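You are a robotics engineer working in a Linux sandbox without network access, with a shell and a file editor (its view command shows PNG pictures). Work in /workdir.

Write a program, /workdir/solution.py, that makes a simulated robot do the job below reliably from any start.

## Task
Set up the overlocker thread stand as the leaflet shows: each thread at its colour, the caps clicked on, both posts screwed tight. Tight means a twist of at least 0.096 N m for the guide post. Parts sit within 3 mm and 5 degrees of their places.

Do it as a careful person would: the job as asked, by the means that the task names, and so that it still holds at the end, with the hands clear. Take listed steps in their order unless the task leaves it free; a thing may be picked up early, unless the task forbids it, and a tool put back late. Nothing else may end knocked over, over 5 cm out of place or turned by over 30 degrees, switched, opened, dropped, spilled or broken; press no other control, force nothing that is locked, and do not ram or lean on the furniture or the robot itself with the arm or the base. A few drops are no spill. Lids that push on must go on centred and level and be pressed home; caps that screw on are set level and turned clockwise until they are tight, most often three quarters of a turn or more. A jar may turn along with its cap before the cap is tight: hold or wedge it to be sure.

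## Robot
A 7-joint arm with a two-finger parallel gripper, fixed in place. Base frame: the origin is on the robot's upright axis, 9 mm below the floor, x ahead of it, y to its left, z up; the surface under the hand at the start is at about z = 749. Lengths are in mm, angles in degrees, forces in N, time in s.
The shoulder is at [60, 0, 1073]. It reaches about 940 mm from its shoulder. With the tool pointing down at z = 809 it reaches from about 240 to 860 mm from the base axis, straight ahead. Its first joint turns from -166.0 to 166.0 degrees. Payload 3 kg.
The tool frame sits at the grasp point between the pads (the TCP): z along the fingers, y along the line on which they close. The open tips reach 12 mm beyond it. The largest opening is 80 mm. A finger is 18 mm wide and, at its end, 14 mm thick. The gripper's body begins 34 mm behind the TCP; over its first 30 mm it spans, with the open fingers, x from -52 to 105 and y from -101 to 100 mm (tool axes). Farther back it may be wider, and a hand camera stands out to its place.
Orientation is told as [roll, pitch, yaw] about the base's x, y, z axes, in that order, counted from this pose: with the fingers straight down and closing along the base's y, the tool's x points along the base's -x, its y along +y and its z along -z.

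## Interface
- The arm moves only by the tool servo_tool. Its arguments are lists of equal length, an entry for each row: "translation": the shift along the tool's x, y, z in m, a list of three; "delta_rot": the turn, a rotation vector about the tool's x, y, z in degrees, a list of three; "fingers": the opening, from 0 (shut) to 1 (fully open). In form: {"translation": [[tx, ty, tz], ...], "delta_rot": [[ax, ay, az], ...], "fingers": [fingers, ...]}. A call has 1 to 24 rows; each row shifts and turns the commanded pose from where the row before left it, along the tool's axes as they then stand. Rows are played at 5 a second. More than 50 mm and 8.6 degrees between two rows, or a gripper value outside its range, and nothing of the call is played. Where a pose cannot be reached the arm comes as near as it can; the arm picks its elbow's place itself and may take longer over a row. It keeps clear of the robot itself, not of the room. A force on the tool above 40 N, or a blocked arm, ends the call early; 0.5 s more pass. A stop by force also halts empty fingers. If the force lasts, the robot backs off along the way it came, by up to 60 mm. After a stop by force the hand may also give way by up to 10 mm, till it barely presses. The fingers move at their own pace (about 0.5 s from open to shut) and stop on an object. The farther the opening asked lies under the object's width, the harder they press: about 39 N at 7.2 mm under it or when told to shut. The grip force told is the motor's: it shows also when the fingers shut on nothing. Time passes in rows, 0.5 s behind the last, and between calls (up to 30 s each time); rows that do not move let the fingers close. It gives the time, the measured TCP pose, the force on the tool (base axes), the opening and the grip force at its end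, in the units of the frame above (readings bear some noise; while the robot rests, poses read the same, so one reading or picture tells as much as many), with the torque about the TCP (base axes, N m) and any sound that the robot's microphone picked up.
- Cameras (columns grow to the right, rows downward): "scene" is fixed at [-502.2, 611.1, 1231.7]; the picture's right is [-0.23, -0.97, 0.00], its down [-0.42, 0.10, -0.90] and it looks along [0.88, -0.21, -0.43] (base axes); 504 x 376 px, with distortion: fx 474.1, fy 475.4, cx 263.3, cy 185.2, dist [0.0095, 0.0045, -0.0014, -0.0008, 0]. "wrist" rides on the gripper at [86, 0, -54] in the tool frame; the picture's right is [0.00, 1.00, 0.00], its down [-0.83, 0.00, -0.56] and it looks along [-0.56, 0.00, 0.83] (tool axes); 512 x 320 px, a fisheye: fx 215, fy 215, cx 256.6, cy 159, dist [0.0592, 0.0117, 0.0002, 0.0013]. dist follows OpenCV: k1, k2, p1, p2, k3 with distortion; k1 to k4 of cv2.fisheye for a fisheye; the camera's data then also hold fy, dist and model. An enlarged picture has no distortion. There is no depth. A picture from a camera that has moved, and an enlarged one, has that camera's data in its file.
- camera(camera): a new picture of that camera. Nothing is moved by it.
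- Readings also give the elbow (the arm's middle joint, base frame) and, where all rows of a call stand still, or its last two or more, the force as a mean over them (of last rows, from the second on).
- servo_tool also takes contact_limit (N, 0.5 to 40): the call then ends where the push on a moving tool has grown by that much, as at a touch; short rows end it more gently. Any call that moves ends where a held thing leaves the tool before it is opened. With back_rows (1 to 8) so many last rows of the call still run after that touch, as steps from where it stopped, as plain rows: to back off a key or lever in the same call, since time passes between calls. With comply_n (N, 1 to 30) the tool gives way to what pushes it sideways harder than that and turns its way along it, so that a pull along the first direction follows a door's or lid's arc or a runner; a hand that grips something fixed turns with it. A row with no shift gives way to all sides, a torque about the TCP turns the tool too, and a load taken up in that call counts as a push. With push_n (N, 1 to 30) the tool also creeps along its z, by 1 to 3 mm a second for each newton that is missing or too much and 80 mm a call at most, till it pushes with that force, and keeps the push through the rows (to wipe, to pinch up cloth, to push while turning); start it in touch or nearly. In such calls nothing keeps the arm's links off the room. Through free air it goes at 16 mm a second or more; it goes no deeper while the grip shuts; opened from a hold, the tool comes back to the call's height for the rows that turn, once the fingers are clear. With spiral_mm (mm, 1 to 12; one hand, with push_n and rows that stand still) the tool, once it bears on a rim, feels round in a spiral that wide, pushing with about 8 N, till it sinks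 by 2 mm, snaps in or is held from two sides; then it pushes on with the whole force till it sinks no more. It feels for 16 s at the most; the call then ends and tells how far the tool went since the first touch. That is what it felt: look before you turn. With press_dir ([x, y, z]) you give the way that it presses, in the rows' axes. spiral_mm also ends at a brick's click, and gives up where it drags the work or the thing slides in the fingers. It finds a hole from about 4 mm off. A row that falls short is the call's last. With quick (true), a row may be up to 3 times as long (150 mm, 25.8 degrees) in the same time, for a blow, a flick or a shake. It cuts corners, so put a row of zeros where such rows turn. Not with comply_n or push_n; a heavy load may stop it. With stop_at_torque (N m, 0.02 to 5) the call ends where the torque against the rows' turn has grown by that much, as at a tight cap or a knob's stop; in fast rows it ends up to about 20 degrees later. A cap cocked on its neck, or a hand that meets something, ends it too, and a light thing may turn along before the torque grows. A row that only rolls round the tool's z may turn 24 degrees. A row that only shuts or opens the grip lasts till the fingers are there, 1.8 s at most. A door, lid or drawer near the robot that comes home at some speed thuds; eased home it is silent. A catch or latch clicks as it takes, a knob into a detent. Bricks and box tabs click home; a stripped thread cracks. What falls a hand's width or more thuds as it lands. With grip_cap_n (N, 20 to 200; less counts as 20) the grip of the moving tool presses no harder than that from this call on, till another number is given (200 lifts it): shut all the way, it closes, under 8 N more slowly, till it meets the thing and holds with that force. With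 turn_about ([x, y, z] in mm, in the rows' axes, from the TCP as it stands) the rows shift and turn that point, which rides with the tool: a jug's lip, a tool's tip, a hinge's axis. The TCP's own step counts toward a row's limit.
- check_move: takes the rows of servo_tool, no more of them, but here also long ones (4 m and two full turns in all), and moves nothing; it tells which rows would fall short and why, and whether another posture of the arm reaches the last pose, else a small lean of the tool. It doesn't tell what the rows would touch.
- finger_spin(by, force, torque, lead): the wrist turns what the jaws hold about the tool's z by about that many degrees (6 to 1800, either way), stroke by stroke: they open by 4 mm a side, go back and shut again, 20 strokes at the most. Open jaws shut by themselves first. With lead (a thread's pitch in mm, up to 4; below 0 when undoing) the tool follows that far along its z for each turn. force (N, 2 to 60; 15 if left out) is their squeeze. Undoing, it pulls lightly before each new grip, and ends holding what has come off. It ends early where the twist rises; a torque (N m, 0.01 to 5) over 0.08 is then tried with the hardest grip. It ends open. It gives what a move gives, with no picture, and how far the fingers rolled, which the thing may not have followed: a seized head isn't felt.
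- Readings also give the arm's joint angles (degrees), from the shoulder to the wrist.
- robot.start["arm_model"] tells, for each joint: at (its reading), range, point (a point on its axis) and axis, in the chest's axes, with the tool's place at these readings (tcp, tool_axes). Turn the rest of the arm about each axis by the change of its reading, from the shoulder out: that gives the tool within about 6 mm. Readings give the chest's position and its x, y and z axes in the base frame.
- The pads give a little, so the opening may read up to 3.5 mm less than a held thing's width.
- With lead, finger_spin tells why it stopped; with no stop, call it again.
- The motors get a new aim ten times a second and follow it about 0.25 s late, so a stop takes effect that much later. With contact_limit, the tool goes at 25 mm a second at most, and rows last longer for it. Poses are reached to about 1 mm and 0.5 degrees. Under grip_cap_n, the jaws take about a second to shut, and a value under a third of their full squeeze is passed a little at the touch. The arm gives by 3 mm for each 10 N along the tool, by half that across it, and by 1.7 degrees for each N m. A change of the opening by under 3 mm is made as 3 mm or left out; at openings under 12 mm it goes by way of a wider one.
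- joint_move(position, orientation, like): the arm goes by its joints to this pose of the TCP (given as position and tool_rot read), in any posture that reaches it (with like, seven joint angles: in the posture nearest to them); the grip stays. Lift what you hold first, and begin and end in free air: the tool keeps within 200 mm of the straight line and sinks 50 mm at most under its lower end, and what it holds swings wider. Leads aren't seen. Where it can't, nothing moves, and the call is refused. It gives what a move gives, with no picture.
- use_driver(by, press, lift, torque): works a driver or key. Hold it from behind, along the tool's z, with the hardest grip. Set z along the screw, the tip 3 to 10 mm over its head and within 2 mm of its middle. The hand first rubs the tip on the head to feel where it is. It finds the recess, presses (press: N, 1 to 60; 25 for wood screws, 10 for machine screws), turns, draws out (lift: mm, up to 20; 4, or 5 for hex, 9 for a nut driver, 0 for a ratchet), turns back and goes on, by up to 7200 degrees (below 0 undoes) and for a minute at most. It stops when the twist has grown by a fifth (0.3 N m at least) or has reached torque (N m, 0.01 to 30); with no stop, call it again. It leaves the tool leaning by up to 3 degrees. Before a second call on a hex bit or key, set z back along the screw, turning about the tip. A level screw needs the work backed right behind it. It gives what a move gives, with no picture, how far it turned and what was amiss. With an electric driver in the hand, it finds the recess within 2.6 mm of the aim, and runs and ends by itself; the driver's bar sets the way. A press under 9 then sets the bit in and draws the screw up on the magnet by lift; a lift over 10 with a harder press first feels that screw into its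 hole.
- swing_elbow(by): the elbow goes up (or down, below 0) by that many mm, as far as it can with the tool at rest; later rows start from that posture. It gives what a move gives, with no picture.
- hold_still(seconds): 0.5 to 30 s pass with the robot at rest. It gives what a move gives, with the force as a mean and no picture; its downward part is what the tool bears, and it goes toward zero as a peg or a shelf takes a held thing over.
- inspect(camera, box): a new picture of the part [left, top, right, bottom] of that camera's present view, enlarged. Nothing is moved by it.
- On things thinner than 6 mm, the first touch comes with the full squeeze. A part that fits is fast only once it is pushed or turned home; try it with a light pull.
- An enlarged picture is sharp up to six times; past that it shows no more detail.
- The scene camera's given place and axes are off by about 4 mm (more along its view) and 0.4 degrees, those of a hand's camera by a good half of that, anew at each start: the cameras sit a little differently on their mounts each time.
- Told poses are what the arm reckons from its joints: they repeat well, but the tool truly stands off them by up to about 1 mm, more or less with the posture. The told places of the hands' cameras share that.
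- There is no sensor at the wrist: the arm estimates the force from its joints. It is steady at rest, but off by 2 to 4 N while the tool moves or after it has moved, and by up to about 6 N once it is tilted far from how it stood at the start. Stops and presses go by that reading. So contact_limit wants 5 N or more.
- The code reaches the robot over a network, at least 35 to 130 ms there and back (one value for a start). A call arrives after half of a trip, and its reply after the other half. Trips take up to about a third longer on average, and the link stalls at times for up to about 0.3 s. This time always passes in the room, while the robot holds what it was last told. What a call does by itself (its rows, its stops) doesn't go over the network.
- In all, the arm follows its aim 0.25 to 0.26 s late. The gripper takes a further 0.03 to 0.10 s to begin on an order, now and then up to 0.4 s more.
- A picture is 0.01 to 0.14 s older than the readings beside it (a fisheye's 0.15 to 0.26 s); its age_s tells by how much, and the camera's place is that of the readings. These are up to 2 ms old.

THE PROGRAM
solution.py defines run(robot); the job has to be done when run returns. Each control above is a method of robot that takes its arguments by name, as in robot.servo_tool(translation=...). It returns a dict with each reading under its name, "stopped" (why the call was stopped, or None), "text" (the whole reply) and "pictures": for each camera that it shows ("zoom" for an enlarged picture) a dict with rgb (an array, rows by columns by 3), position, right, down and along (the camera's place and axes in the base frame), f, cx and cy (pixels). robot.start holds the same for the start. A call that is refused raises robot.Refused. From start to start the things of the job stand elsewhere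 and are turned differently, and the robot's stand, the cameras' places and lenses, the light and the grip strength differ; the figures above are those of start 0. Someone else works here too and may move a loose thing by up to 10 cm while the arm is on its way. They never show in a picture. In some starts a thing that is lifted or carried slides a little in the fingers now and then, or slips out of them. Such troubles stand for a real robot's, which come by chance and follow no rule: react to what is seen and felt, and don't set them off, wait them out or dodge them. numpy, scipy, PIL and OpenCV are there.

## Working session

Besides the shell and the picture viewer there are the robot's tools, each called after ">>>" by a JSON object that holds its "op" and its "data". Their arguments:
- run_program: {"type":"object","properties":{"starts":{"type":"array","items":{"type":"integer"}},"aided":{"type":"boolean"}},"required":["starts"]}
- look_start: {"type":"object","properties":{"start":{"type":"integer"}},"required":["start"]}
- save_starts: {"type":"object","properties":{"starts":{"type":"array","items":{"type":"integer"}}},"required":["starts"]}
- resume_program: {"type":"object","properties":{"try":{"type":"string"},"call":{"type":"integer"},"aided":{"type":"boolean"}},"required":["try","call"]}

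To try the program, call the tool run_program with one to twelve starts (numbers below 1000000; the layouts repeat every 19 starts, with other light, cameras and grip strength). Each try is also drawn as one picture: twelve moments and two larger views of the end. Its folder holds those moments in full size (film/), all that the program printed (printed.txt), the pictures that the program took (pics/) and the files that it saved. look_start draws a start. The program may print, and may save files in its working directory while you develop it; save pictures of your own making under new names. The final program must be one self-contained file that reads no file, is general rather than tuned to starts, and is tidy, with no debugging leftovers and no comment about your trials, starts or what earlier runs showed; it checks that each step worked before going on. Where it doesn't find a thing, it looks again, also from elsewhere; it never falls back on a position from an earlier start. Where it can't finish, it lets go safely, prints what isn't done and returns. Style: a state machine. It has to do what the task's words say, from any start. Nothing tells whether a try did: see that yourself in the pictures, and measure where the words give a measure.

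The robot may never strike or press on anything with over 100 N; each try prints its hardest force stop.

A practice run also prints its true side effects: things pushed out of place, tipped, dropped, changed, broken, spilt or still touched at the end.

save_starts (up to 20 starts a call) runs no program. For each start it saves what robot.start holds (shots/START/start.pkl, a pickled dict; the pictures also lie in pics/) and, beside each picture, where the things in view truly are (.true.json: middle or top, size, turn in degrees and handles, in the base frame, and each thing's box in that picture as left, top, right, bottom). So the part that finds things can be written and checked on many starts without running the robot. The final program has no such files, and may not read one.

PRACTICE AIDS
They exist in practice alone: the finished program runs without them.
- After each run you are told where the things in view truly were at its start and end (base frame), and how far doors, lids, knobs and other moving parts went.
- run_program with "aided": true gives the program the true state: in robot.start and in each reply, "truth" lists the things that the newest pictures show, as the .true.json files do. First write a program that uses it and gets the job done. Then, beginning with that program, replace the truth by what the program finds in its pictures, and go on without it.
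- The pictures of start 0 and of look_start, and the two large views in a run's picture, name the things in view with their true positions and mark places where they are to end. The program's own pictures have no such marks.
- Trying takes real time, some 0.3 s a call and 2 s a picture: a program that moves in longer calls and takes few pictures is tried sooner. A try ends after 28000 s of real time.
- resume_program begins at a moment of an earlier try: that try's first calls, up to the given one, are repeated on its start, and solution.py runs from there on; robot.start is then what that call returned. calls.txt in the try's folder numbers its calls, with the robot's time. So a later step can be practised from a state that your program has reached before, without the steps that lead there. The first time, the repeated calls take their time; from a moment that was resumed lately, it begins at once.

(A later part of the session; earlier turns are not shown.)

>>> {"op": "run_program", "data": {"starts": [400,401,402,403,406,407,408,410,411,412,415,417]}}

```text
start 400: the program ran to its end; ended at 1574 s after 854 calls; force stops 0; side effects: none; picture: runs/043_start400/film.png
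truly, at the start (base frame, mm): thread stand foot middle [346.0, 393.0, 805.0], turned 92.0 degrees; grey centring cone middle [582.0, 199.0, 764.0], turned -49.0 degrees; overlocker cone middle [150.0, 689.0, 793.0], turned -40.0 degrees; grey centring cone middle [682.0, 306.0, 764.0], turned -156.0 degrees; overlocker cone middle [134.0, 592.0, 793.0], turned -40.0 degrees; grey centring cone middle [663.0, 165.0, 764.0], turned -21.0 degrees; overlocker cone middle [225.0, 574.0, 793.0], turned -154.0 degrees; grey centring cone middle [719.0, 221.0, 764.0], turned -133.0 degrees; overlocker cone middle [-11.0, 731.0, 764.0], turned 28.0 degrees; thread guide bar middle [533.0, 149.0, 759.0], turned -42.0 degrees; white spindle cap middle [-47.0, 540.0, 749.0], turned -117.0 degrees; white spindle cap middle [54.0, 584.0, 755.0], turned 133.0 degrees; white spindle cap middle [123.0, 499.0, 755.0], turned -1.0 degrees; white spindle cap middle [100.0, 421.0, 749.0], turned -77.0 degrees; guide post middle [622.0, 322.0, 842.0], turned -42.0 degrees; guide post middle [696.0, 255.0, 842.0], turned -42.0 degrees
truly, at the end (base frame, mm): thread stand foot middle [346.0, 393.0, 805.0], turned 92.0 degrees; overlocker cone middle [354.0, 293.0, 805.0], turned -32.0 degrees; overlocker cone middle [353.0, 360.0, 805.0], turned -131.0 degrees; overlocker cone middle [348.0, 425.0, 805.0], turned 100.0 degrees; overlocker cone middle [348.0, 492.0, 805.0], turned -138.0 degrees; thread guide bar middle [324.0, 393.0, 944.0], turned 92.0 degrees; white spindle cap middle [349.0, 426.0, 864.0], turned -60.0 degrees; white spindle cap middle [354.0, 294.0, 864.0], turned 172.0 degrees; white spindle cap middle [352.0, 360.0, 864.0], turned -98.0 degrees; white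 spindle cap middle [347.0, 492.0, 864.0], turned -31.0 degrees; guide post middle [297.0, 457.0, 854.0], turned 65.0 degrees; guide post middle [302.0, 325.0, 854.0], turned -56.0 degrees
carry: stopped in row 7: the held thing left the tool; the commanded pose is now the measured one
pick: the fingers met something on their way down
pick: the fingers met something on their way down
The thread stand is set up.

start 401: the program ran to its end; ended at 1440 s after 804 calls; force stops 0; side effects: none; picture: runs/043_start401/film.png
truly, at the start (base frame, mm): thread stand foot middle [506.0, 432.0, 811.0], turned 53.0 degrees; grey centring cone middle [742.0, 330.0, 770.0], turned -102.0 degrees; overlocker cone middle [414.0, 775.0, 799.0], turned 89.0 degrees; grey centring cone middle [697.0, 219.0, 770.0], turned 35.0 degrees; overlocker cone middle [383.0, 626.0, 799.0], turned 50.0 degrees; grey centring cone middle [645.0, 262.0, 770.0], turned 42.0 degrees; overlocker cone middle [335.0, 706.0, 799.0], turned 42.0 degrees; grey centring cone middle [765.0, 220.0, 770.0], turned -153.0 degrees; overlocker cone middle [249.0, 832.0, 770.0], turned 37.0 degrees; thread guide bar middle [619.0, 132.0, 765.0], turned -55.0 degrees; white spindle cap middle [264.0, 689.0, 761.0], turned 38.0 degrees; white spindle cap middle [252.0, 625.0, 761.0], turned 34.0 degrees; white spindle cap middle [287.0, 600.0, 761.0], turned -57.0 degrees; white spindle cap middle [319.0, 520.0, 761.0], turned -2.0 degrees; guide post middle [745.0, 279.0, 848.0], turned -55.0 degrees; guide post middle [802.0, 197.0, 848.0], turned -55.0 degrees
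truly, at the end (base frame, mm): thread stand foot middle [506.0, 432.0, 811.0], turned 53.0 degrees; overlocker cone middle [450.0, 349.0, 811.0], turned 103.0 degrees; overlocker cone middle [490.0, 401.0, 811.0], turned 59.0 degrees; overlocker cone middle [531.0, 455.0, 811.0], turned -121.0 degrees; overlocker cone middle [569.0, 509.0, 811.0], turned 53.0 degrees; thread guide bar middle [487.0, 445.0, 950.0], turned 53.0 degrees; white spindle cap middle [529.0, 455.0, 870.0], turned -146.0 degrees; white spindle cap middle [569.0, 508.0, 870.0], turned 48.0 degrees; white spindle cap middle [450.0, 350.0, 870.0], turned -12.0 degrees; white spindle cap middle [490.0, 403.0, 870.0], turned 11.0 degrees; guide post middle [429.0, 407.0, 860.0], turned -147.0 degrees; guide post middle [508.0, 512.0, 860.0], turned 136.0 degrees; parts board middle [346.0, 673.0, 755.0], turned -57.0 degrees; leaflet middle [727.0, 688.0, 879.0], turned -60.0 degrees
The thread stand is set up.

start 402: the program ran to its end; ended at 1582 s after 898 calls; force stops 0; side effects: none; picture: runs/043_start402/film.png
truly, at the start (base frame, mm): thread stand foot middle [480.0, 330.0, 804.0], turned 53.0 degrees; grey centring cone middle [632.0, 255.0, 763.0], turned 115.0 degrees; overlocker cone middle [211.0, 783.0, 763.0], turned 31.0 degrees; grey centring cone middle [661.0, 181.0, 763.0], turned -108.0 degrees; overlocker cone middle [313.0, 529.0, 793.0], turned 28.0 degrees; grey centring cone middle [812.0, 104.0, 760.0], turned 20.0 degrees; overlocker cone middle [359.0, 643.0, 793.0], turned 33.0 degrees; grey centring cone middle [740.0, 223.0, 763.0], turned 88.0 degrees; overlocker cone middle [146.0, 716.0, 763.0], turned 47.0 degrees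; thread guide bar middle [597.0, 67.0, 759.0], turned -42.0 degrees; white spindle cap middle [69.0, 590.0, 749.0], turned 26.0 degrees; white spindle cap middle [252.0, 605.0, 755.0], turned -96.0 degrees; white spindle cap middle [273.0, 448.0, 755.0], turned -65.0 degrees; white spindle cap middle [335.0, 459.0, 753.0], turned 121.0 degrees; guide post middle [684.0, 240.0, 841.0], turned -42.0 degrees; guide post middle [759.0, 173.0, 841.0], turned -42.0 degrees
truly, at the end (base frame, mm): thread stand foot middle [478.0, 330.0, 804.0], turned 53.0 degrees; overlocker cone middle [422.0, 248.0, 805.0], turned 78.0 degrees; overlocker cone middle [463.0, 300.0, 805.0], turned 111.0 degrees; overlocker cone middle [503.0, 353.0, 805.0], turned 119.0 degrees; overlocker cone middle [541.0, 406.0, 805.0], turned -126.0 degrees; thread guide bar middle [461.0, 343.0, 943.0], turned 53.0 degrees; white spindle cap middle [423.0, 248.0, 863.0], turned 45.0 degrees; white spindle cap middle [542.0, 406.0, 863.0], turned 51.0 degrees; white spindle cap middle [502.0, 353.0, 863.0], turned -103.0 degrees; white spindle cap middle [462.0, 300.0, 863.0], turned 125.0 degrees; guide post middle [402.0, 305.0, 853.0], turned -46.0 degrees; guide post middle [481.0, 410.0, 853.0], turned 179.0 degrees; parts board middle [665.0, 143.0, 750.0], turned -42.0 degrees; leaflet middle [704.0, 563.0, 872.0], turned -48.0 degrees
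pick: the fingers met something on their way down
The thread stand is set up.

start 403: the program ran to its end; ended at 1445 s after 811 calls; force stops 0; side effects: none; picture: runs/043_start403/film.png
truly, at the start (base frame, mm): thread stand foot middle [400.0, 393.0, 815.0], turned 17.0 degrees; grey centring cone middle [547.0, 324.0, 771.0], turned -54.0 degrees; overlocker cone middle [236.0, 729.0, 803.0], turned 139.0 degrees; grey centring cone middle [595.0, 154.0, 774.0], turned -172.0 degrees; overlocker cone middle [287.0, 572.0, 803.0], turned -175.0 degrees; grey centring cone middle [713.0, 151.0, 774.0], turned 21.0 degrees; overlocker cone middle [324.0, 676.0, 803.0], turned 134.0 degrees; grey centring cone middle [612.0, 350.0, 774.0], turned -64.0 degrees; overlocker cone middle [58.0, 717.0, 773.0], turned -128.0 degrees; thread guide bar middle [521.0, 124.0, 769.0], turned -48.0 degrees; white spindle cap middle [70.0, 629.0, 763.0], turned 149.0 degrees; white spindle cap middle [130.0, 567.0, 765.0], turned -133.0 degrees; white spindle cap middle [237.0, 630.0, 765.0], turned 49.0 degrees; white spindle cap middle [204.0, 520.0, 765.0], turned -122.0 degrees; guide post middle [628.0, 286.0, 852.0], turned -48.0 degrees; guide post middle [694.0, 211.0, 852.0], turned -48.0 degrees
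truly, at the end (base frame, mm): thread stand foot middle [399.0, 394.0, 815.0], turned 17.0 degrees; overlocker cone middle [305.0, 360.0, 815.0], turned 92.0 degrees; overlocker cone middle [368.0, 379.0, 815.0], turned -78.0 degrees; overlocker cone middle [432.0, 398.0, 815.0], turned 93.0 degrees; overlocker cone middle [496.0, 419.0, 815.0], turned -80.0 degrees; thread guide bar middle [394.0, 414.0, 953.0], turned 17.0 degrees; white spindle cap middle [306.0, 361.0, 874.0], turned 159.0 degrees; white spindle cap middle [369.0, 380.0, 874.0], turned -116.0 degrees; white spindle cap middle [496.0, 418.0, 874.0], turned 34.0 degrees; white spindle cap middle [432.0, 399.0, 874.0], turned 99.0 degrees; guide post middle [449.0, 457.0, 864.0], turned -110.0 degrees; guide post middle [323.0, 419.0, 864.0], turned 154.0 degrees; leaflet middle [632.0, 621.0, 882.0], turned -49.0 degrees; parts board middle [598.0, 192.0, 761.0], turned -48.0 degrees
pick: the fingers met something on their way down
The thread stand is set up.

start 406: the program ran to its end; ended at 1600 s after 888 calls; force stops 0; side effects: none; picture: runs/043_start406/film.png
truly, at the start (base frame, mm): thread stand foot middle [513.0, 304.0, 798.0], turned -171.0 degrees; grey centring cone middle [769.0, 146.0, 757.0], turned 158.0 degrees; overlocker cone middle [364.0, 684.0, 786.0], turned -77.0 degrees; grey centring cone middle [842.0, 29.0, 754.0], turned 97.0 degrees; overlocker cone middle [328.0, 426.0, 786.0], turned -12.0 degrees; grey centring cone middle [659.0, 225.0, 754.0], turned -64.0 degrees; overlocker cone middle [441.0, 537.0, 786.0], turned -55.0 degrees; grey centring cone middle [640.0, 157.0, 757.0], turned -81.0 degrees; overlocker cone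 middle [197.0, 692.0, 757.0], turned -139.0 degrees; thread guide bar middle [595.0, 12.0, 752.0], turned -53.0 degrees; white spindle cap middle [210.0, 570.0, 748.0], turned -55.0 degrees; white spindle cap middle [221.0, 522.0, 748.0], turned -180.0 degrees; white spindle cap middle [383.0, 564.0, 748.0], turned 38.0 degrees; white spindle cap middle [385.0, 480.0, 748.0], turned -122.0 degrees; guide post middle [716.0, 164.0, 835.0], turned -53.0 degrees; guide post middle [775.0, 84.0, 835.0], turned -53.0 degrees
truly, at the end (base frame, mm): thread stand foot middle [512.0, 303.0, 798.0], turned -172.0 degrees; overlocker cone middle [610.0, 322.0, 798.0], turned -8.0 degrees; overlocker cone middle [545.0, 312.0, 798.0], turned -12.0 degrees; overlocker cone middle [477.0, 304.0, 798.0], turned -44.0 degrees; overlocker cone middle [413.0, 293.0, 798.0], turned 128.0 degrees; thread guide bar middle [516.0, 282.0, 937.0], turned -171.0 degrees; white spindle cap middle [413.0, 293.0, 857.0], turned 52.0 degrees; white spindle cap middle [479.0, 303.0, 857.0], turned 64.0 degrees; white spindle cap middle [609.0, 322.0, 857.0], turned 80.0 degrees; white spindle cap middle [544.0, 313.0, 857.0], turned -157.0 degrees; guide post middle [453.0, 248.0, 847.0], turned -17.0 degrees; guide post middle [584.0, 267.0, 847.0], turned -40.0 degrees; leaflet middle [716.0, 531.0, 866.0], turned -48.0 degrees; parts board middle [677.0, 73.0, 744.0], turned -53.0 degrees
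carry: stopped in row 15: the held thing left the tool; the commanded pose is now the measured one
The thread stand is set up.

start 407: the program ran to its end; ended at 1485 s after 844 calls; force stops 0; side effects: none; picture: runs/043_start407/film.png
truly, at the start (base frame, mm): thread stand foot middle [510.0, 401.0, 803.0], turned 37.0 degrees; grey centring cone middle [749.0, 241.0, 762.0], turned -77.0 degrees; overlocker cone middle [397.0, 812.0, 791.0], turned 68.0 degrees; grey centring cone middle [699.0, 330.0, 762.0], turned 46.0 degrees; overlocker cone middle [381.0, 642.0, 791.0], turned -155.0 degrees; grey centring cone middle [813.0, 163.0, 762.0], turned -92.0 degrees; overlocker cone middle [548.0, 602.0, 761.0], turned -139.0 degrees; grey centring cone middle [634.0, 309.0, 760.0], turned 27.0 degrees; overlocker cone middle [290.0, 709.0, 791.0], turned 121.0 degrees; thread guide bar middle [630.0, 133.0, 757.0], turned -48.0 degrees; white spindle cap middle [215.0, 757.0, 752.0], turned 142.0 degrees; white spindle cap middle [167.0, 646.0, 747.0], turned 34.0 degrees; white spindle cap middle [286.0, 619.0, 753.0], turned -54.0 degrees; white spindle cap middle [349.0, 540.0, 751.0], turned -25.0 degrees; guide post middle [735.0, 296.0, 840.0], turned -48.0 degrees; guide post middle [803.0, 222.0, 840.0], turned -48.0 degrees
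truly, at the end (base frame, mm): thread stand foot middle [509.0, 401.0, 803.0], turned 38.0 degrees; overlocker cone middle [433.0, 337.0, 803.0], turned -1.0 degrees; overlocker cone middle [485.0, 378.0, 803.0], turned 58.0 degrees; overlocker cone middle [537.0, 418.0, 803.0], turned 30.0 degrees; overlocker cone middle [591.0, 456.0, 803.0], turned 80.0 degrees; thread guide bar middle [496.0, 419.0, 941.0], turned 38.0 degrees; white spindle cap middle [539.0, 417.0, 862.0], turned 148.0 degrees; white spindle cap middle [591.0, 458.0, 862.0], turned -164.0 degrees; white spindle cap middle [486.0, 377.0, 862.0], turned 68.0 degrees; white spindle cap middle [434.0, 337.0, 862.0], turned -33.0 degrees; guide post middle [429.0, 397.0, 852.0], turned -107.0 degrees; guide post middle [534.0, 478.0, 852.0], turned -22.0 degrees; parts board middle [342.0, 696.0, 747.0], turned -54.0 degrees
pick: the fingers met something on their way down
The thread stand is set up.

start 408: the program ran to its end; ended at 1446 s after 815 calls; force stops 0; side effects: none; picture: runs/043_start408/film.png
truly, at the start (base frame, mm): thread stand foot middle [714.0, 258.0, 810.0], turned 123.0 degrees; grey centring cone middle [727.0, -22.0, 769.0], turned -31.0 degrees; overlocker cone middle [644.0, 644.0, 799.0], turned -76.0 degrees; grey centring cone middle [793.0, 46.0, 769.0], turned 71.0 degrees; overlocker cone middle [593.0, 464.0, 799.0], turned 138.0 degrees; grey centring cone middle [679.0, 45.0, 769.0], turned -107.0 degrees; overlocker cone middle [679.0, 478.0, 799.0], turned -80.0 degrees; grey centring cone middle [765.0, -160.0, 769.0], turned -22.0 degrees; overlocker cone middle [570.0, 612.0, 799.0], turned -80.0 degrees; thread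 guide bar middle [626.0, -78.0, 765.0], turned -82.0 degrees; white spindle cap middle [463.0, 576.0, 761.0], turned -43.0 degrees; white spindle cap middle [576.0, 543.0, 761.0], turned 150.0 degrees; white spindle cap middle [478.0, 511.0, 761.0], turned -124.0 degrees; white spindle cap middle [504.0, 415.0, 761.0], turned -87.0 degrees; guide post middle [805.0, -3.0, 847.0], turned -82.0 degrees; guide post middle [819.0, -102.0, 847.0], turned -82.0 degrees
truly, at the end (base frame, mm): thread stand foot middle [713.0, 257.0, 810.0], turned 123.0 degrees; overlocker cone middle [771.0, 177.0, 811.0], turned -38.0 degrees; overlocker cone middle [735.0, 232.0, 811.0], turned 70.0 degrees; overlocker cone middle [698.0, 288.0, 811.0], turned 73.0 degrees; overlocker cone middle [665.0, 344.0, 811.0], turned 98.0 degrees; thread guide bar middle [696.0, 245.0, 949.0], turned 123.0 degrees; white spindle cap middle [771.0, 177.0, 869.0], turned -66.0 degrees; white spindle cap middle [664.0, 343.0, 869.0], turned 53.0 degrees; white spindle cap middle [700.0, 288.0, 869.0], turned 83.0 degrees; white spindle cap middle [735.0, 232.0, 869.0], turned 89.0 degrees; guide post middle [710.0, 177.0, 859.0], turned -116.0 degrees; guide post middle [639.0, 288.0, 859.0], turned -88.0 degrees; parts board middle [728.0, -64.0, 756.0], turned -82.0 degrees; leaflet middle [932.0, 357.0, 878.0], turned -76.0 degrees
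pick: the centring cone is not where it was
pick: the fingers met something on their way down
The thread stand is set up.

start 410: the program ran to its end; ended at 1642 s after 899 calls; force stops 0; side effects: none; picture: runs/043_start410/film.png
truly, at the start (base frame, mm): thread stand foot middle [328.0, 488.0, 801.0], turned 72.0 degrees; grey centring cone middle [467.0, 394.0, 759.0], turned 132.0 degrees; overlocker cone middle [90.0, 570.0, 790.0], turned -128.0 degrees; grey centring cone middle [512.0, 442.0, 758.0], turned -159.0 degrees; overlocker cone middle [191.0, 593.0, 790.0], turned 143.0 degrees; grey centring cone middle [537.0, 292.0, 760.0], turned -73.0 degrees; overlocker cone middle [254.0, 669.0, 790.0], turned 34.0 degrees; grey centring cone middle [633.0, 194.0, 758.0], turned 132.0 degrees; overlocker cone middle [50.0, 758.0, 790.0], turned 119.0 degrees; thread guide bar middle [465.0, 218.0, 756.0], turned -47.0 degrees; white spindle cap middle [-17.0, 712.0, 750.0], turned 117.0 degrees; white spindle cap middle [26.0, 607.0, 752.0], turned -39.0 degrees; white spindle cap middle [4.0, 540.0, 746.0], turned 120.0 degrees; white spindle cap middle [150.0, 647.0, 752.0], turned -136.0 degrees; guide post middle [568.0, 382.0, 838.0], turned -47.0 degrees; guide post middle [637.0, 309.0, 838.0], turned -47.0 degrees
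truly, at the end (base frame, mm): thread stand foot middle [327.0, 488.0, 801.0], turned 72.0 degrees; overlocker cone middle [301.0, 392.0, 802.0], turned -71.0 degrees; overlocker cone middle [322.0, 455.0, 802.0], turned -137.0 degrees; overlocker cone middle [341.0, 518.0, 802.0], turned 74.0 degrees; overlocker cone middle [362.0, 582.0, 802.0], turned -58.0 degrees; thread guide bar middle [307.0, 495.0, 940.0], turned 72.0 degrees; white spindle cap middle [301.0, 393.0, 860.0], turned 146.0 degrees; white spindle cap middle [341.0, 518.0, 860.0], turned -68.0 degrees; white spindle cap middle [362.0, 581.0, 860.0], turned 55.0 degrees; white spindle cap middle [321.0, 455.0, 860.0], turned 103.0 degrees; guide post middle [303.0, 565.0, 851.0], turned -148.0 degrees; guide post middle [262.0, 440.0, 851.0], turned 54.0 degrees; parts board middle [540.0, 287.0, 747.0], turned -47.0 degrees
pick: the fingers met something on their way down
The thread stand is set up.

start 411: the program ran to its end; ended at 1419 s after 794 calls; force stops 0; side effects: none; picture: runs/043_start411/film.png
truly, at the start (base frame, mm): thread stand foot middle [355.0, 435.0, 808.0], turned -133.0 degrees; grey centring cone middle [551.0, 385.0, 767.0], turned 75.0 degrees; overlocker cone middle [151.0, 733.0, 797.0], turned 114.0 degrees; grey centring cone middle [597.0, 436.0, 767.0], turned 109.0 degrees; overlocker cone middle [192.0, 593.0, 797.0], turned -36.0 degrees; grey centring cone middle [798.0, 279.0, 761.0], turned -18.0 degrees; overlocker cone middle [240.0, 661.0, 797.0], turned 115.0 degrees; grey centring cone middle [673.0, 168.0, 765.0], turned 42.0 degrees; overlocker cone middle [111.0, 651.0, 797.0], turned -36.0 degrees; thread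 guide bar middle [528.0, 212.0, 763.0], turned -45.0 degrees; white spindle cap middle [7.0, 587.0, 758.0], turned -97.0 degrees; white spindle cap middle [107.0, 578.0, 759.0], turned -96.0 degrees; white spindle cap middle [141.0, 489.0, 759.0], turned 88.0 degrees; white spindle cap middle [235.0, 549.0, 759.0], turned -46.0 degrees; guide post middle [625.0, 380.0, 845.0], turned -45.0 degrees; guide post middle [696.0, 309.0, 845.0], turned -45.0 degrees
truly, at the end (base frame, mm): thread stand foot middle [355.0, 435.0, 808.0], turned -133.0 degrees; overlocker cone middle [417.0, 510.0, 809.0], turned 23.0 degrees; overlocker cone middle [375.0, 462.0, 809.0], turned 54.0 degrees; overlocker cone middle [329.0, 414.0, 809.0], turned 119.0 degrees; overlocker cone middle [284.0, 364.0, 809.0], turned -65.0 degrees; thread guide bar middle [371.0, 420.0, 947.0], turned -133.0 degrees; white spindle cap middle [374.0, 462.0, 867.0], turned 134.0 degrees; white spindle cap middle [284.0, 365.0, 867.0], turned -84.0 degrees; white spindle cap middle [329.0, 414.0, 867.0], turned 135.0 degrees; white spindle cap middle [419.0, 511.0, 867.0], turned 67.0 degrees; guide post middle [344.0, 355.0, 858.0], turned 58.0 degrees; guide post middle [434.0, 452.0, 858.0], turned 34.0 degrees; parts board middle [177.0, 610.0, 752.0], turned -36.0 degrees
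pick: the cap is not where it was
The thread stand is set up.

start 412: the program ran to its end; ended at 1381 s after 769 calls; force stops 0; side effects: none; picture: runs/043_start412/film.png
truly, at the start (base frame, mm): thread stand foot middle [308.0, 515.0, 799.0], turned 78.0 degrees; grey centring cone middle [466.0, 384.0, 758.0], turned -45.0 degrees; overlocker cone middle [-5.0, 837.0, 787.0], turned 167.0 degrees; grey centring cone middle [610.0, 361.0, 758.0], turned -41.0 degrees; overlocker cone middle [72.0, 672.0, 787.0], turned 177.0 degrees; grey centring cone middle [547.0, 421.0, 758.0], turned -94.0 degrees; overlocker cone middle [72.0, 783.0, 787.0], turned -147.0 degrees; grey centring cone middle [692.0, 407.0, 755.0], turned -106.0 degrees; overlocker cone middle [-52.0, 730.0, 787.0], turned -27.0 degrees; thread guide bar middle [466.0, 300.0, 753.0], turned -32.0 degrees; white spindle cap middle [-96.0, 675.0, 749.0], turned -23.0 degrees; white spindle cap middle [-47.0, 632.0, 749.0], turned -27.0 degrees; white spindle cap middle [4.0, 695.0, 749.0], turned -128.0 degrees; white spindle cap middle [130.0, 630.0, 747.0], turned 54.0 degrees; guide post middle [522.0, 486.0, 836.0], turned -32.0 degrees; guide post middle [607.0, 433.0, 836.0], turned -32.0 degrees
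truly, at the end (base frame, mm): thread stand foot middle [307.0, 515.0, 799.0], turned 78.0 degrees; overlocker cone middle [292.0, 417.0, 799.0], turned -178.0 degrees; overlocker cone middle [304.0, 482.0, 799.0], turned -166.0 degrees; overlocker cone middle [320.0, 547.0, 799.0], turned -62.0 degrees; overlocker cone middle [334.0, 612.0, 799.0], turned 78.0 degrees; thread guide bar middle [286.0, 520.0, 937.0], turned 78.0 degrees; white spindle cap middle [305.0, 482.0, 858.0], turned -146.0 degrees; white spindle cap middle [333.0, 611.0, 858.0], turned -151.0 degrees; white spindle cap middle [319.0, 546.0, 858.0], turned 67.0 degrees; white spindle cap middle [292.0, 417.0, 858.0], turned 31.0 degrees; guide post middle [249.0, 460.0, 848.0], turned 106.0 degrees; guide post middle [276.0, 589.0, 848.0], turned -24.0 degrees; leaflet middle [440.0, 790.0, 866.0], turned -34.0 degrees; parts board middle [19.0, 699.0, 743.0], turned -27.0 degrees
The thread stand is set up.

start 415: the program ran to its end; ended at 1398 s after 780 calls; force stops 0; side effects: none; picture: runs/043_start415/film.png
truly, at the start (base frame, mm): thread stand foot middle [396.0, 505.0, 795.0], turned 55.0 degrees; grey centring cone middle [564.0, 368.0, 754.0], turned 28.0 degrees; overlocker cone middle [312.0, 749.0, 784.0], turned -32.0 degrees; grey centring cone middle [715.0, 321.0, 754.0], turned -111.0 degrees; overlocker cone middle [229.0, 672.0, 784.0], turned -48.0 degrees; grey centring cone middle [628.0, 264.0, 754.0], turned -150.0 degrees; overlocker cone middle [325.0, 644.0, 784.0], turned 23.0 degrees; grey centring cone middle [661.0, 212.0, 751.0], turned 25.0 degrees; overlocker cone middle [89.0, 703.0, 784.0], turned -52.0 degrees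; thread guide bar middle [494.0, 240.0, 750.0], turned -46.0 degrees; white spindle cap middle [200.0, 789.0, 746.0], turned 153.0 degrees; white spindle cap middle [132.0, 653.0, 746.0], turned -48.0 degrees; white spindle cap middle [153.0, 611.0, 746.0], turned -66.0 degrees; white spindle cap middle [262.0, 592.0, 746.0], turned -66.0 degrees; guide post middle [595.0, 406.0, 832.0], turned -46.0 degrees; guide post middle [664.0, 334.0, 832.0], turned -46.0 degrees
truly, at the end (base frame, mm): thread stand foot middle [396.0, 506.0, 795.0], turned 55.0 degrees; overlocker cone middle [343.0, 421.0, 796.0], turned -102.0 degrees; overlocker cone middle [381.0, 475.0, 796.0], turned -49.0 degrees; overlocker cone middle [419.0, 529.0, 796.0], turned 67.0 degrees; overlocker cone middle [456.0, 585.0, 796.0], turned -127.0 degrees; thread guide bar middle [378.0, 518.0, 934.0], turned 55.0 degrees; white spindle cap middle [457.0, 584.0, 854.0], turned -40.0 degrees; white spindle cap middle [419.0, 530.0, 854.0], turned -115.0 degrees; white spindle cap middle [381.0, 476.0, 854.0], turned -174.0 degrees; white spindle cap middle [344.0, 422.0, 854.0], turned -86.0 degrees; guide post middle [321.0, 478.0, 844.0], turned -113.0 degrees; guide post middle [396.0, 586.0, 844.0], turned 46.0 degrees; parts board middle [568.0, 311.0, 741.0], turned -46.0 degrees; leaflet middle [587.0, 740.0, 863.0], turned -41.0 degrees
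pick: the centring cone is not where it was
The thread stand is set up.

start 417: the program ran to its end; ended at 1671 s after 926 calls; force stops 0; side effects: cones cap1 on the floor; picture: runs/043_start417/film.png
truly, at the start (base frame, mm): thread stand foot middle [561.0, 206.0, 802.0], turned -78.0 degrees; grey centring cone middle [631.0, -25.0, 761.0], turned -159.0 degrees; overlocker cone middle [543.0, 624.0, 791.0], turned 44.0 degrees; grey centring cone middle [587.0, 33.0, 759.0], turned 160.0 degrees; overlocker cone middle [461.0, 486.0, 791.0], turned -73.0 degrees; grey centring cone middle [699.0, 23.0, 761.0], turned -97.0 degrees; overlocker cone middle [557.0, 462.0, 791.0], turned -73.0 degrees; grey centring cone middle [582.0, -232.0, 758.0], turned 105.0 degrees; overlocker cone middle [432.0, 582.0, 791.0], turned -73.0 degrees; thread guide bar middle [490.0, -105.0, 757.0], turned -86.0 degrees; white spindle cap middle [371.0, 571.0, 753.0], turned 46.0 degrees; white spindle cap middle [365.0, 511.0, 753.0], turned -73.0 degrees; white spindle cap middle [382.0, 455.0, 753.0], turned -73.0 degrees; white spindle cap middle [387.0, 374.0, 753.0], turned 74.0 degrees; guide post middle [673.0, -41.0, 839.0], turned -86.0 degrees; guide post middle [681.0, -141.0, 839.0], turned -86.0 degrees
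truly, at the end (base frame, mm): thread stand foot middle [561.0, 206.0, 802.0], turned -78.0 degrees; overlocker cone middle [536.0, 302.0, 803.0], turned -72.0 degrees; overlocker cone middle [549.0, 237.0, 803.0], turned -102.0 degrees; overlocker cone middle [562.0, 173.0, 803.0], turned 129.0 degrees; overlocker cone middle [575.0, 108.0, 803.0], turned 163.0 degrees; thread guide bar middle [490.0, -105.0, 757.0], turned -86.0 degrees; white spindle cap middle [549.0, 237.0, 861.0], turned 98.0 degrees; white spindle cap middle [536.0, 302.0, 861.0], turned -9.0 degrees; white spindle cap middle [562.0, 172.0, 861.0], turned 160.0 degrees; guide post middle [673.0, -41.0, 839.0], turned -86.0 degrees; guide post middle [681.0, -141.0, 839.0], turned -86.0 degrees; parts board middle [460.0, 509.0, 746.0], turned -73.0 degrees; yellow t-shirt middle [575.0, 830.0, 769.0], its own corners (two of the hem, then the upper outer ends) [[650.0, 855.0, 739.0], [583.0, 828.0, 739.0], [502.0, 913.0, 738.0], [648.0, 770.0, 738.0]], the middle of its top edge [488.0, 831.0, 742.0], 20% lying open; folded blue t-shirt middle [296.0, 880.0, 768.0], turned -74.0 degrees; folded blue t-shirt middle [305.0, 886.0, 747.0], turned -76.0 degrees
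carry: stopped in row 10: the held thing left the tool; the commanded pose is now the measured one
carry: stopped in row 9: the held thing left the tool; the commanded pose is now the measured one
set_down: stopped in row 24: the held thing left the tool; the commanded pose is now the measured one
Stopping: the cap is nowhere to be seen.
Not done: cap, guide post, guide post, guide bar
```

```bash
cd /workdir && cmp solution.py runs/043_start417/solution.py && echo same; cmp solution.py dev/clean_043.py && echo same2; ls runs | tail -20; ls runs/043_start417 runs/043_start417/film; cat runs/043_start417/printed.txt
```

```text
same
same2
042_start309
042_start310
042_start314
042_start315
042_start318
042_start319
042_start321
042_start323
043_start400
043_start401
043_start402
043_start403
043_start406
043_start407
043_start408
043_start410
043_start411
043_start412
043_start415
043_start417
runs/043_start417:
calls.txt
film
film.png
pics
printed.txt
solution.py

runs/043_start417/film:
00_0s.png
01_40s.png
02_120s.png
03_180s.png
04_255s.png
05_359s.png
06_562s.png
07_774s.png
08_962s.png
09_1154s.png
10_1452s.png
11_1671s.png
carry: stopped in row 10: the held thing left the tool; the commanded pose is now the measured one
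carry: stopped in row 9: the held thing left the tool; the commanded pose is now the measured one
set_down: stopped in row 24: the held thing left the tool; the commanded pose is now the measured one
Stopping: the cap is nowhere to be seen.
Not done: cap, guide post, guide post, guide bar
```

```bash
cd /workdir && grep -nE "open\(|imwrite|pickle|np\.load|np\.save|truth|start ?[0-9]|run [0-9]|debug|DEBUG|TODO" solution.py | head -20; wc -l solution.py; for d in runs/043_*; do echo "== $d"; cat $d/printed.txt; done
```

```text
2216 solution.py
== runs/043_start400
carry: stopped in row 7: the held thing left the tool; the commanded pose is now the measured one
pick: the fingers met something on their way down
pick: the fingers met something on their way down
The thread stand is set up.
== runs/043_start401
The thread stand is set up.
== runs/043_start402
pick: the fingers met something on their way down
The thread stand is set up.
== runs/043_start403
pick: the fingers met something on their way down
The thread stand is set up.
== runs/043_start406
carry: stopped in row 15: the held thing left the tool; the commanded pose is now the measured one
The thread stand is set up.
== runs/043_start407
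pick: the fingers met something on their way down
The thread stand is set up.
== runs/043_start408
pick: the centring cone is not where it was
pick: the fingers met something on their way down
The thread stand is set up.
== runs/043_start410
pick: the fingers met something on their way down
The thread stand is set up.
== runs/043_start411
pick: the cap is not where it was
The thread stand is set up.
== runs/043_start412
The thread stand is set up.
== runs/043_start415
pick: the centring cone is not where it was
The thread stand is set up.
== runs/043_start417
carry: stopped in row 10: the held thing left the tool; the commanded pose is now the measured one
carry: stopped in row 9: the held thing left the tool; the commanded pose is now the measured one
set_down: stopped in row 24: the held thing left the tool; the commanded pose is now the measured one
Stopping: the cap is nowhere to be seen.
Not done: cap, guide post, guide post, guide bar
```

View /workdir/runs/043_start417/film.png

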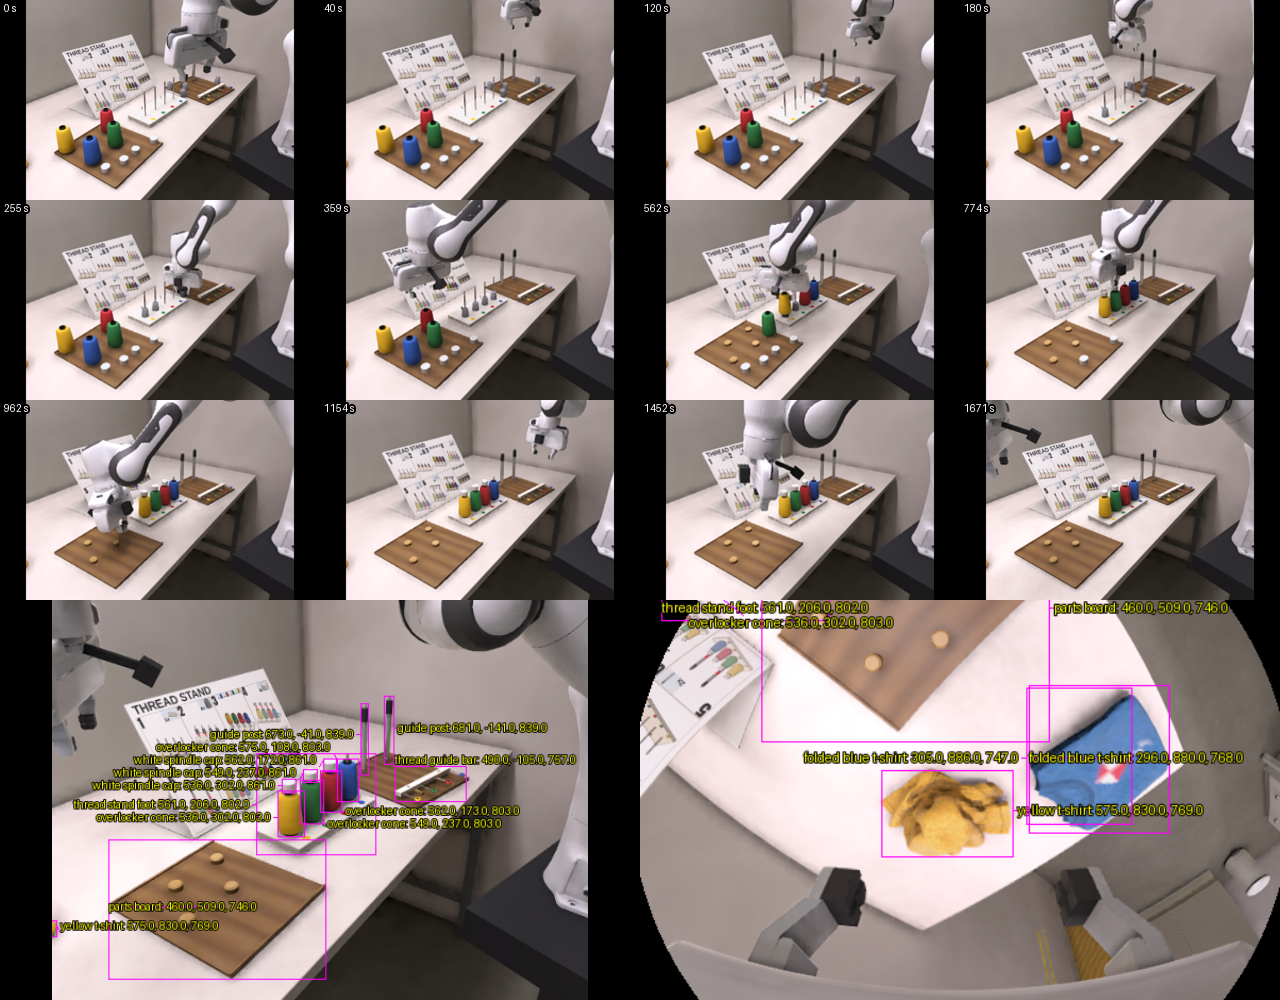

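```bash
cd /workdir && grep -n "left the tool" runs/043_start417/calls.txt | cut -c1-400; wc -l runs/043_start417/calls.txt; cat dev/calls.py; cat dev/pics.py; head -3 runs/043_start417/calls.txt | cut -c1-400
```

```text
926 runs/043_start417/calls.txt
import sys
run,a,b=sys.argv[1],float(sys.argv[2]),float(sys.argv[3])
out=[];p=0
for l in (l.split() for l in open(f'runs/{run}/calls.txt')):
    t=float(l[1])
    if a<t<b: out.append((f'[{l[0]}]' if l[3]=='inspect' else f'{t-p:.1f}')+('' if l[3] in('inspect','servo_tool') else l[3][:2]))
    p=t
print(' '.join(out))
import sys,glob,cv2,numpy as np
run=sys.argv[1]
L=[int(l.split()[0]) for l in open(f'runs/{run}/calls.txt') if 'inspect' in l]
P=sorted(glob.glob(f'runs/{run}/pics/*zoom.png'),key=lambda s:int(s.split('/')[-1].split('_')[0]))
ims=[cv2.putText(cv2.resize(cv2.imread(P[L.index(int(k))]),(320,320),interpolation=cv2.INTER_AREA),k,(5,20),0,.6,(0,0,255),2) for k in sys.argv[2:]]
while len(ims)%4: ims.append(ims[0]*0)
cv2.imwrite('/tmp/a.png',np.vstack([np.hstack(ims[i:i+4]) for i in range(0,len(ims),4)]))
1 1.1 s servo_tool
2 4.3 s servo_tool
3 4.3 s inspect
```

```bash
cd /workdir && python3 dev/calls.py 043_start417 740 1160
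```

```text
5.8 1.1 1.6 [471] [472] 1.5 [474] 1.2 1.8 2.3 1.7 1.4 2.4 1.5 [482] [483] 3.3 1.5 [486] [487] 2.1 1.7 1.4 2.8 1.1 1.2 1.1 1.1 1.2 0.8 1.9 1.6 [500] [501] 3.2 1.6 [504] [505] 4.5 2.1 [508] [509] 3.4 1.2sw 1.6 [513] [514] 5.7 1.6 [517] 0.8 2.9 1.5 2.4 [522] 2.7 1.2 1.4 3.4 2.3 1.6 [529] 3.2 1.6 [532] 3.3 1.6 [535] 13.1 1.5 [538] [539] 3.3 1.6 [542] [543] 6.7 1.2sw 1.6 [547] 0.8 2.7 1.5 2.4 [552] 5.8 3.2 1.5 [556] [557] 1.9 [559] 1.3 1.7 2.2 1.7 1.4 2.4 1.5 [567] [568] 3.3 1.5 [571] [572] 2.1 1.6 1.4 2.7 1.1 1.2 1.1 1.2 1.1 1.2 1.2 1.2 0.7 2.0 1.6 [588] [589] 3.2 1.6 [592] [593] 3.7 2.1 [596] [597] 3.3 1.6 [600] [601] 9.9 1.4sw 1.5 [605] 0.8 2.5 1.5 2.4 [610] 1.5 [612] 8.6 1.2 1.3 3.2 2.8 1.6 [619] 3.2 1.6 [622] 3.5 1.5 [625] 21.1 2.2 [628] [629] 2.2 1.6 [632] [633] 17.3 1.6 [636] 3.3 1.5 [639] 3.2 1.6 [642] 24.3 1.6 [645] 1.9 1.6 [648] 2.1 1.5 [651] 2.6 2.3 [654] 1.8 1.6 [657] 2.1 1.6 [660] 2.3 1.5 [663] 2.1 1.5 [666] 2.0 1.6 [669] 2.0 1.6 [672] 2.1 1.6 [675] 2.1 1.5 [678] 2.1 0.9sw 1.6 [682] 33.7 2.2 [685] [686] 3.2
```

```bash
cd /workdir && python3 dev/pics.py 043_start417 517 522 529 532 535 538 542 547 552 556 600 605 610 612 619 622 625 628 632 636
```

```text
(no output)
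```

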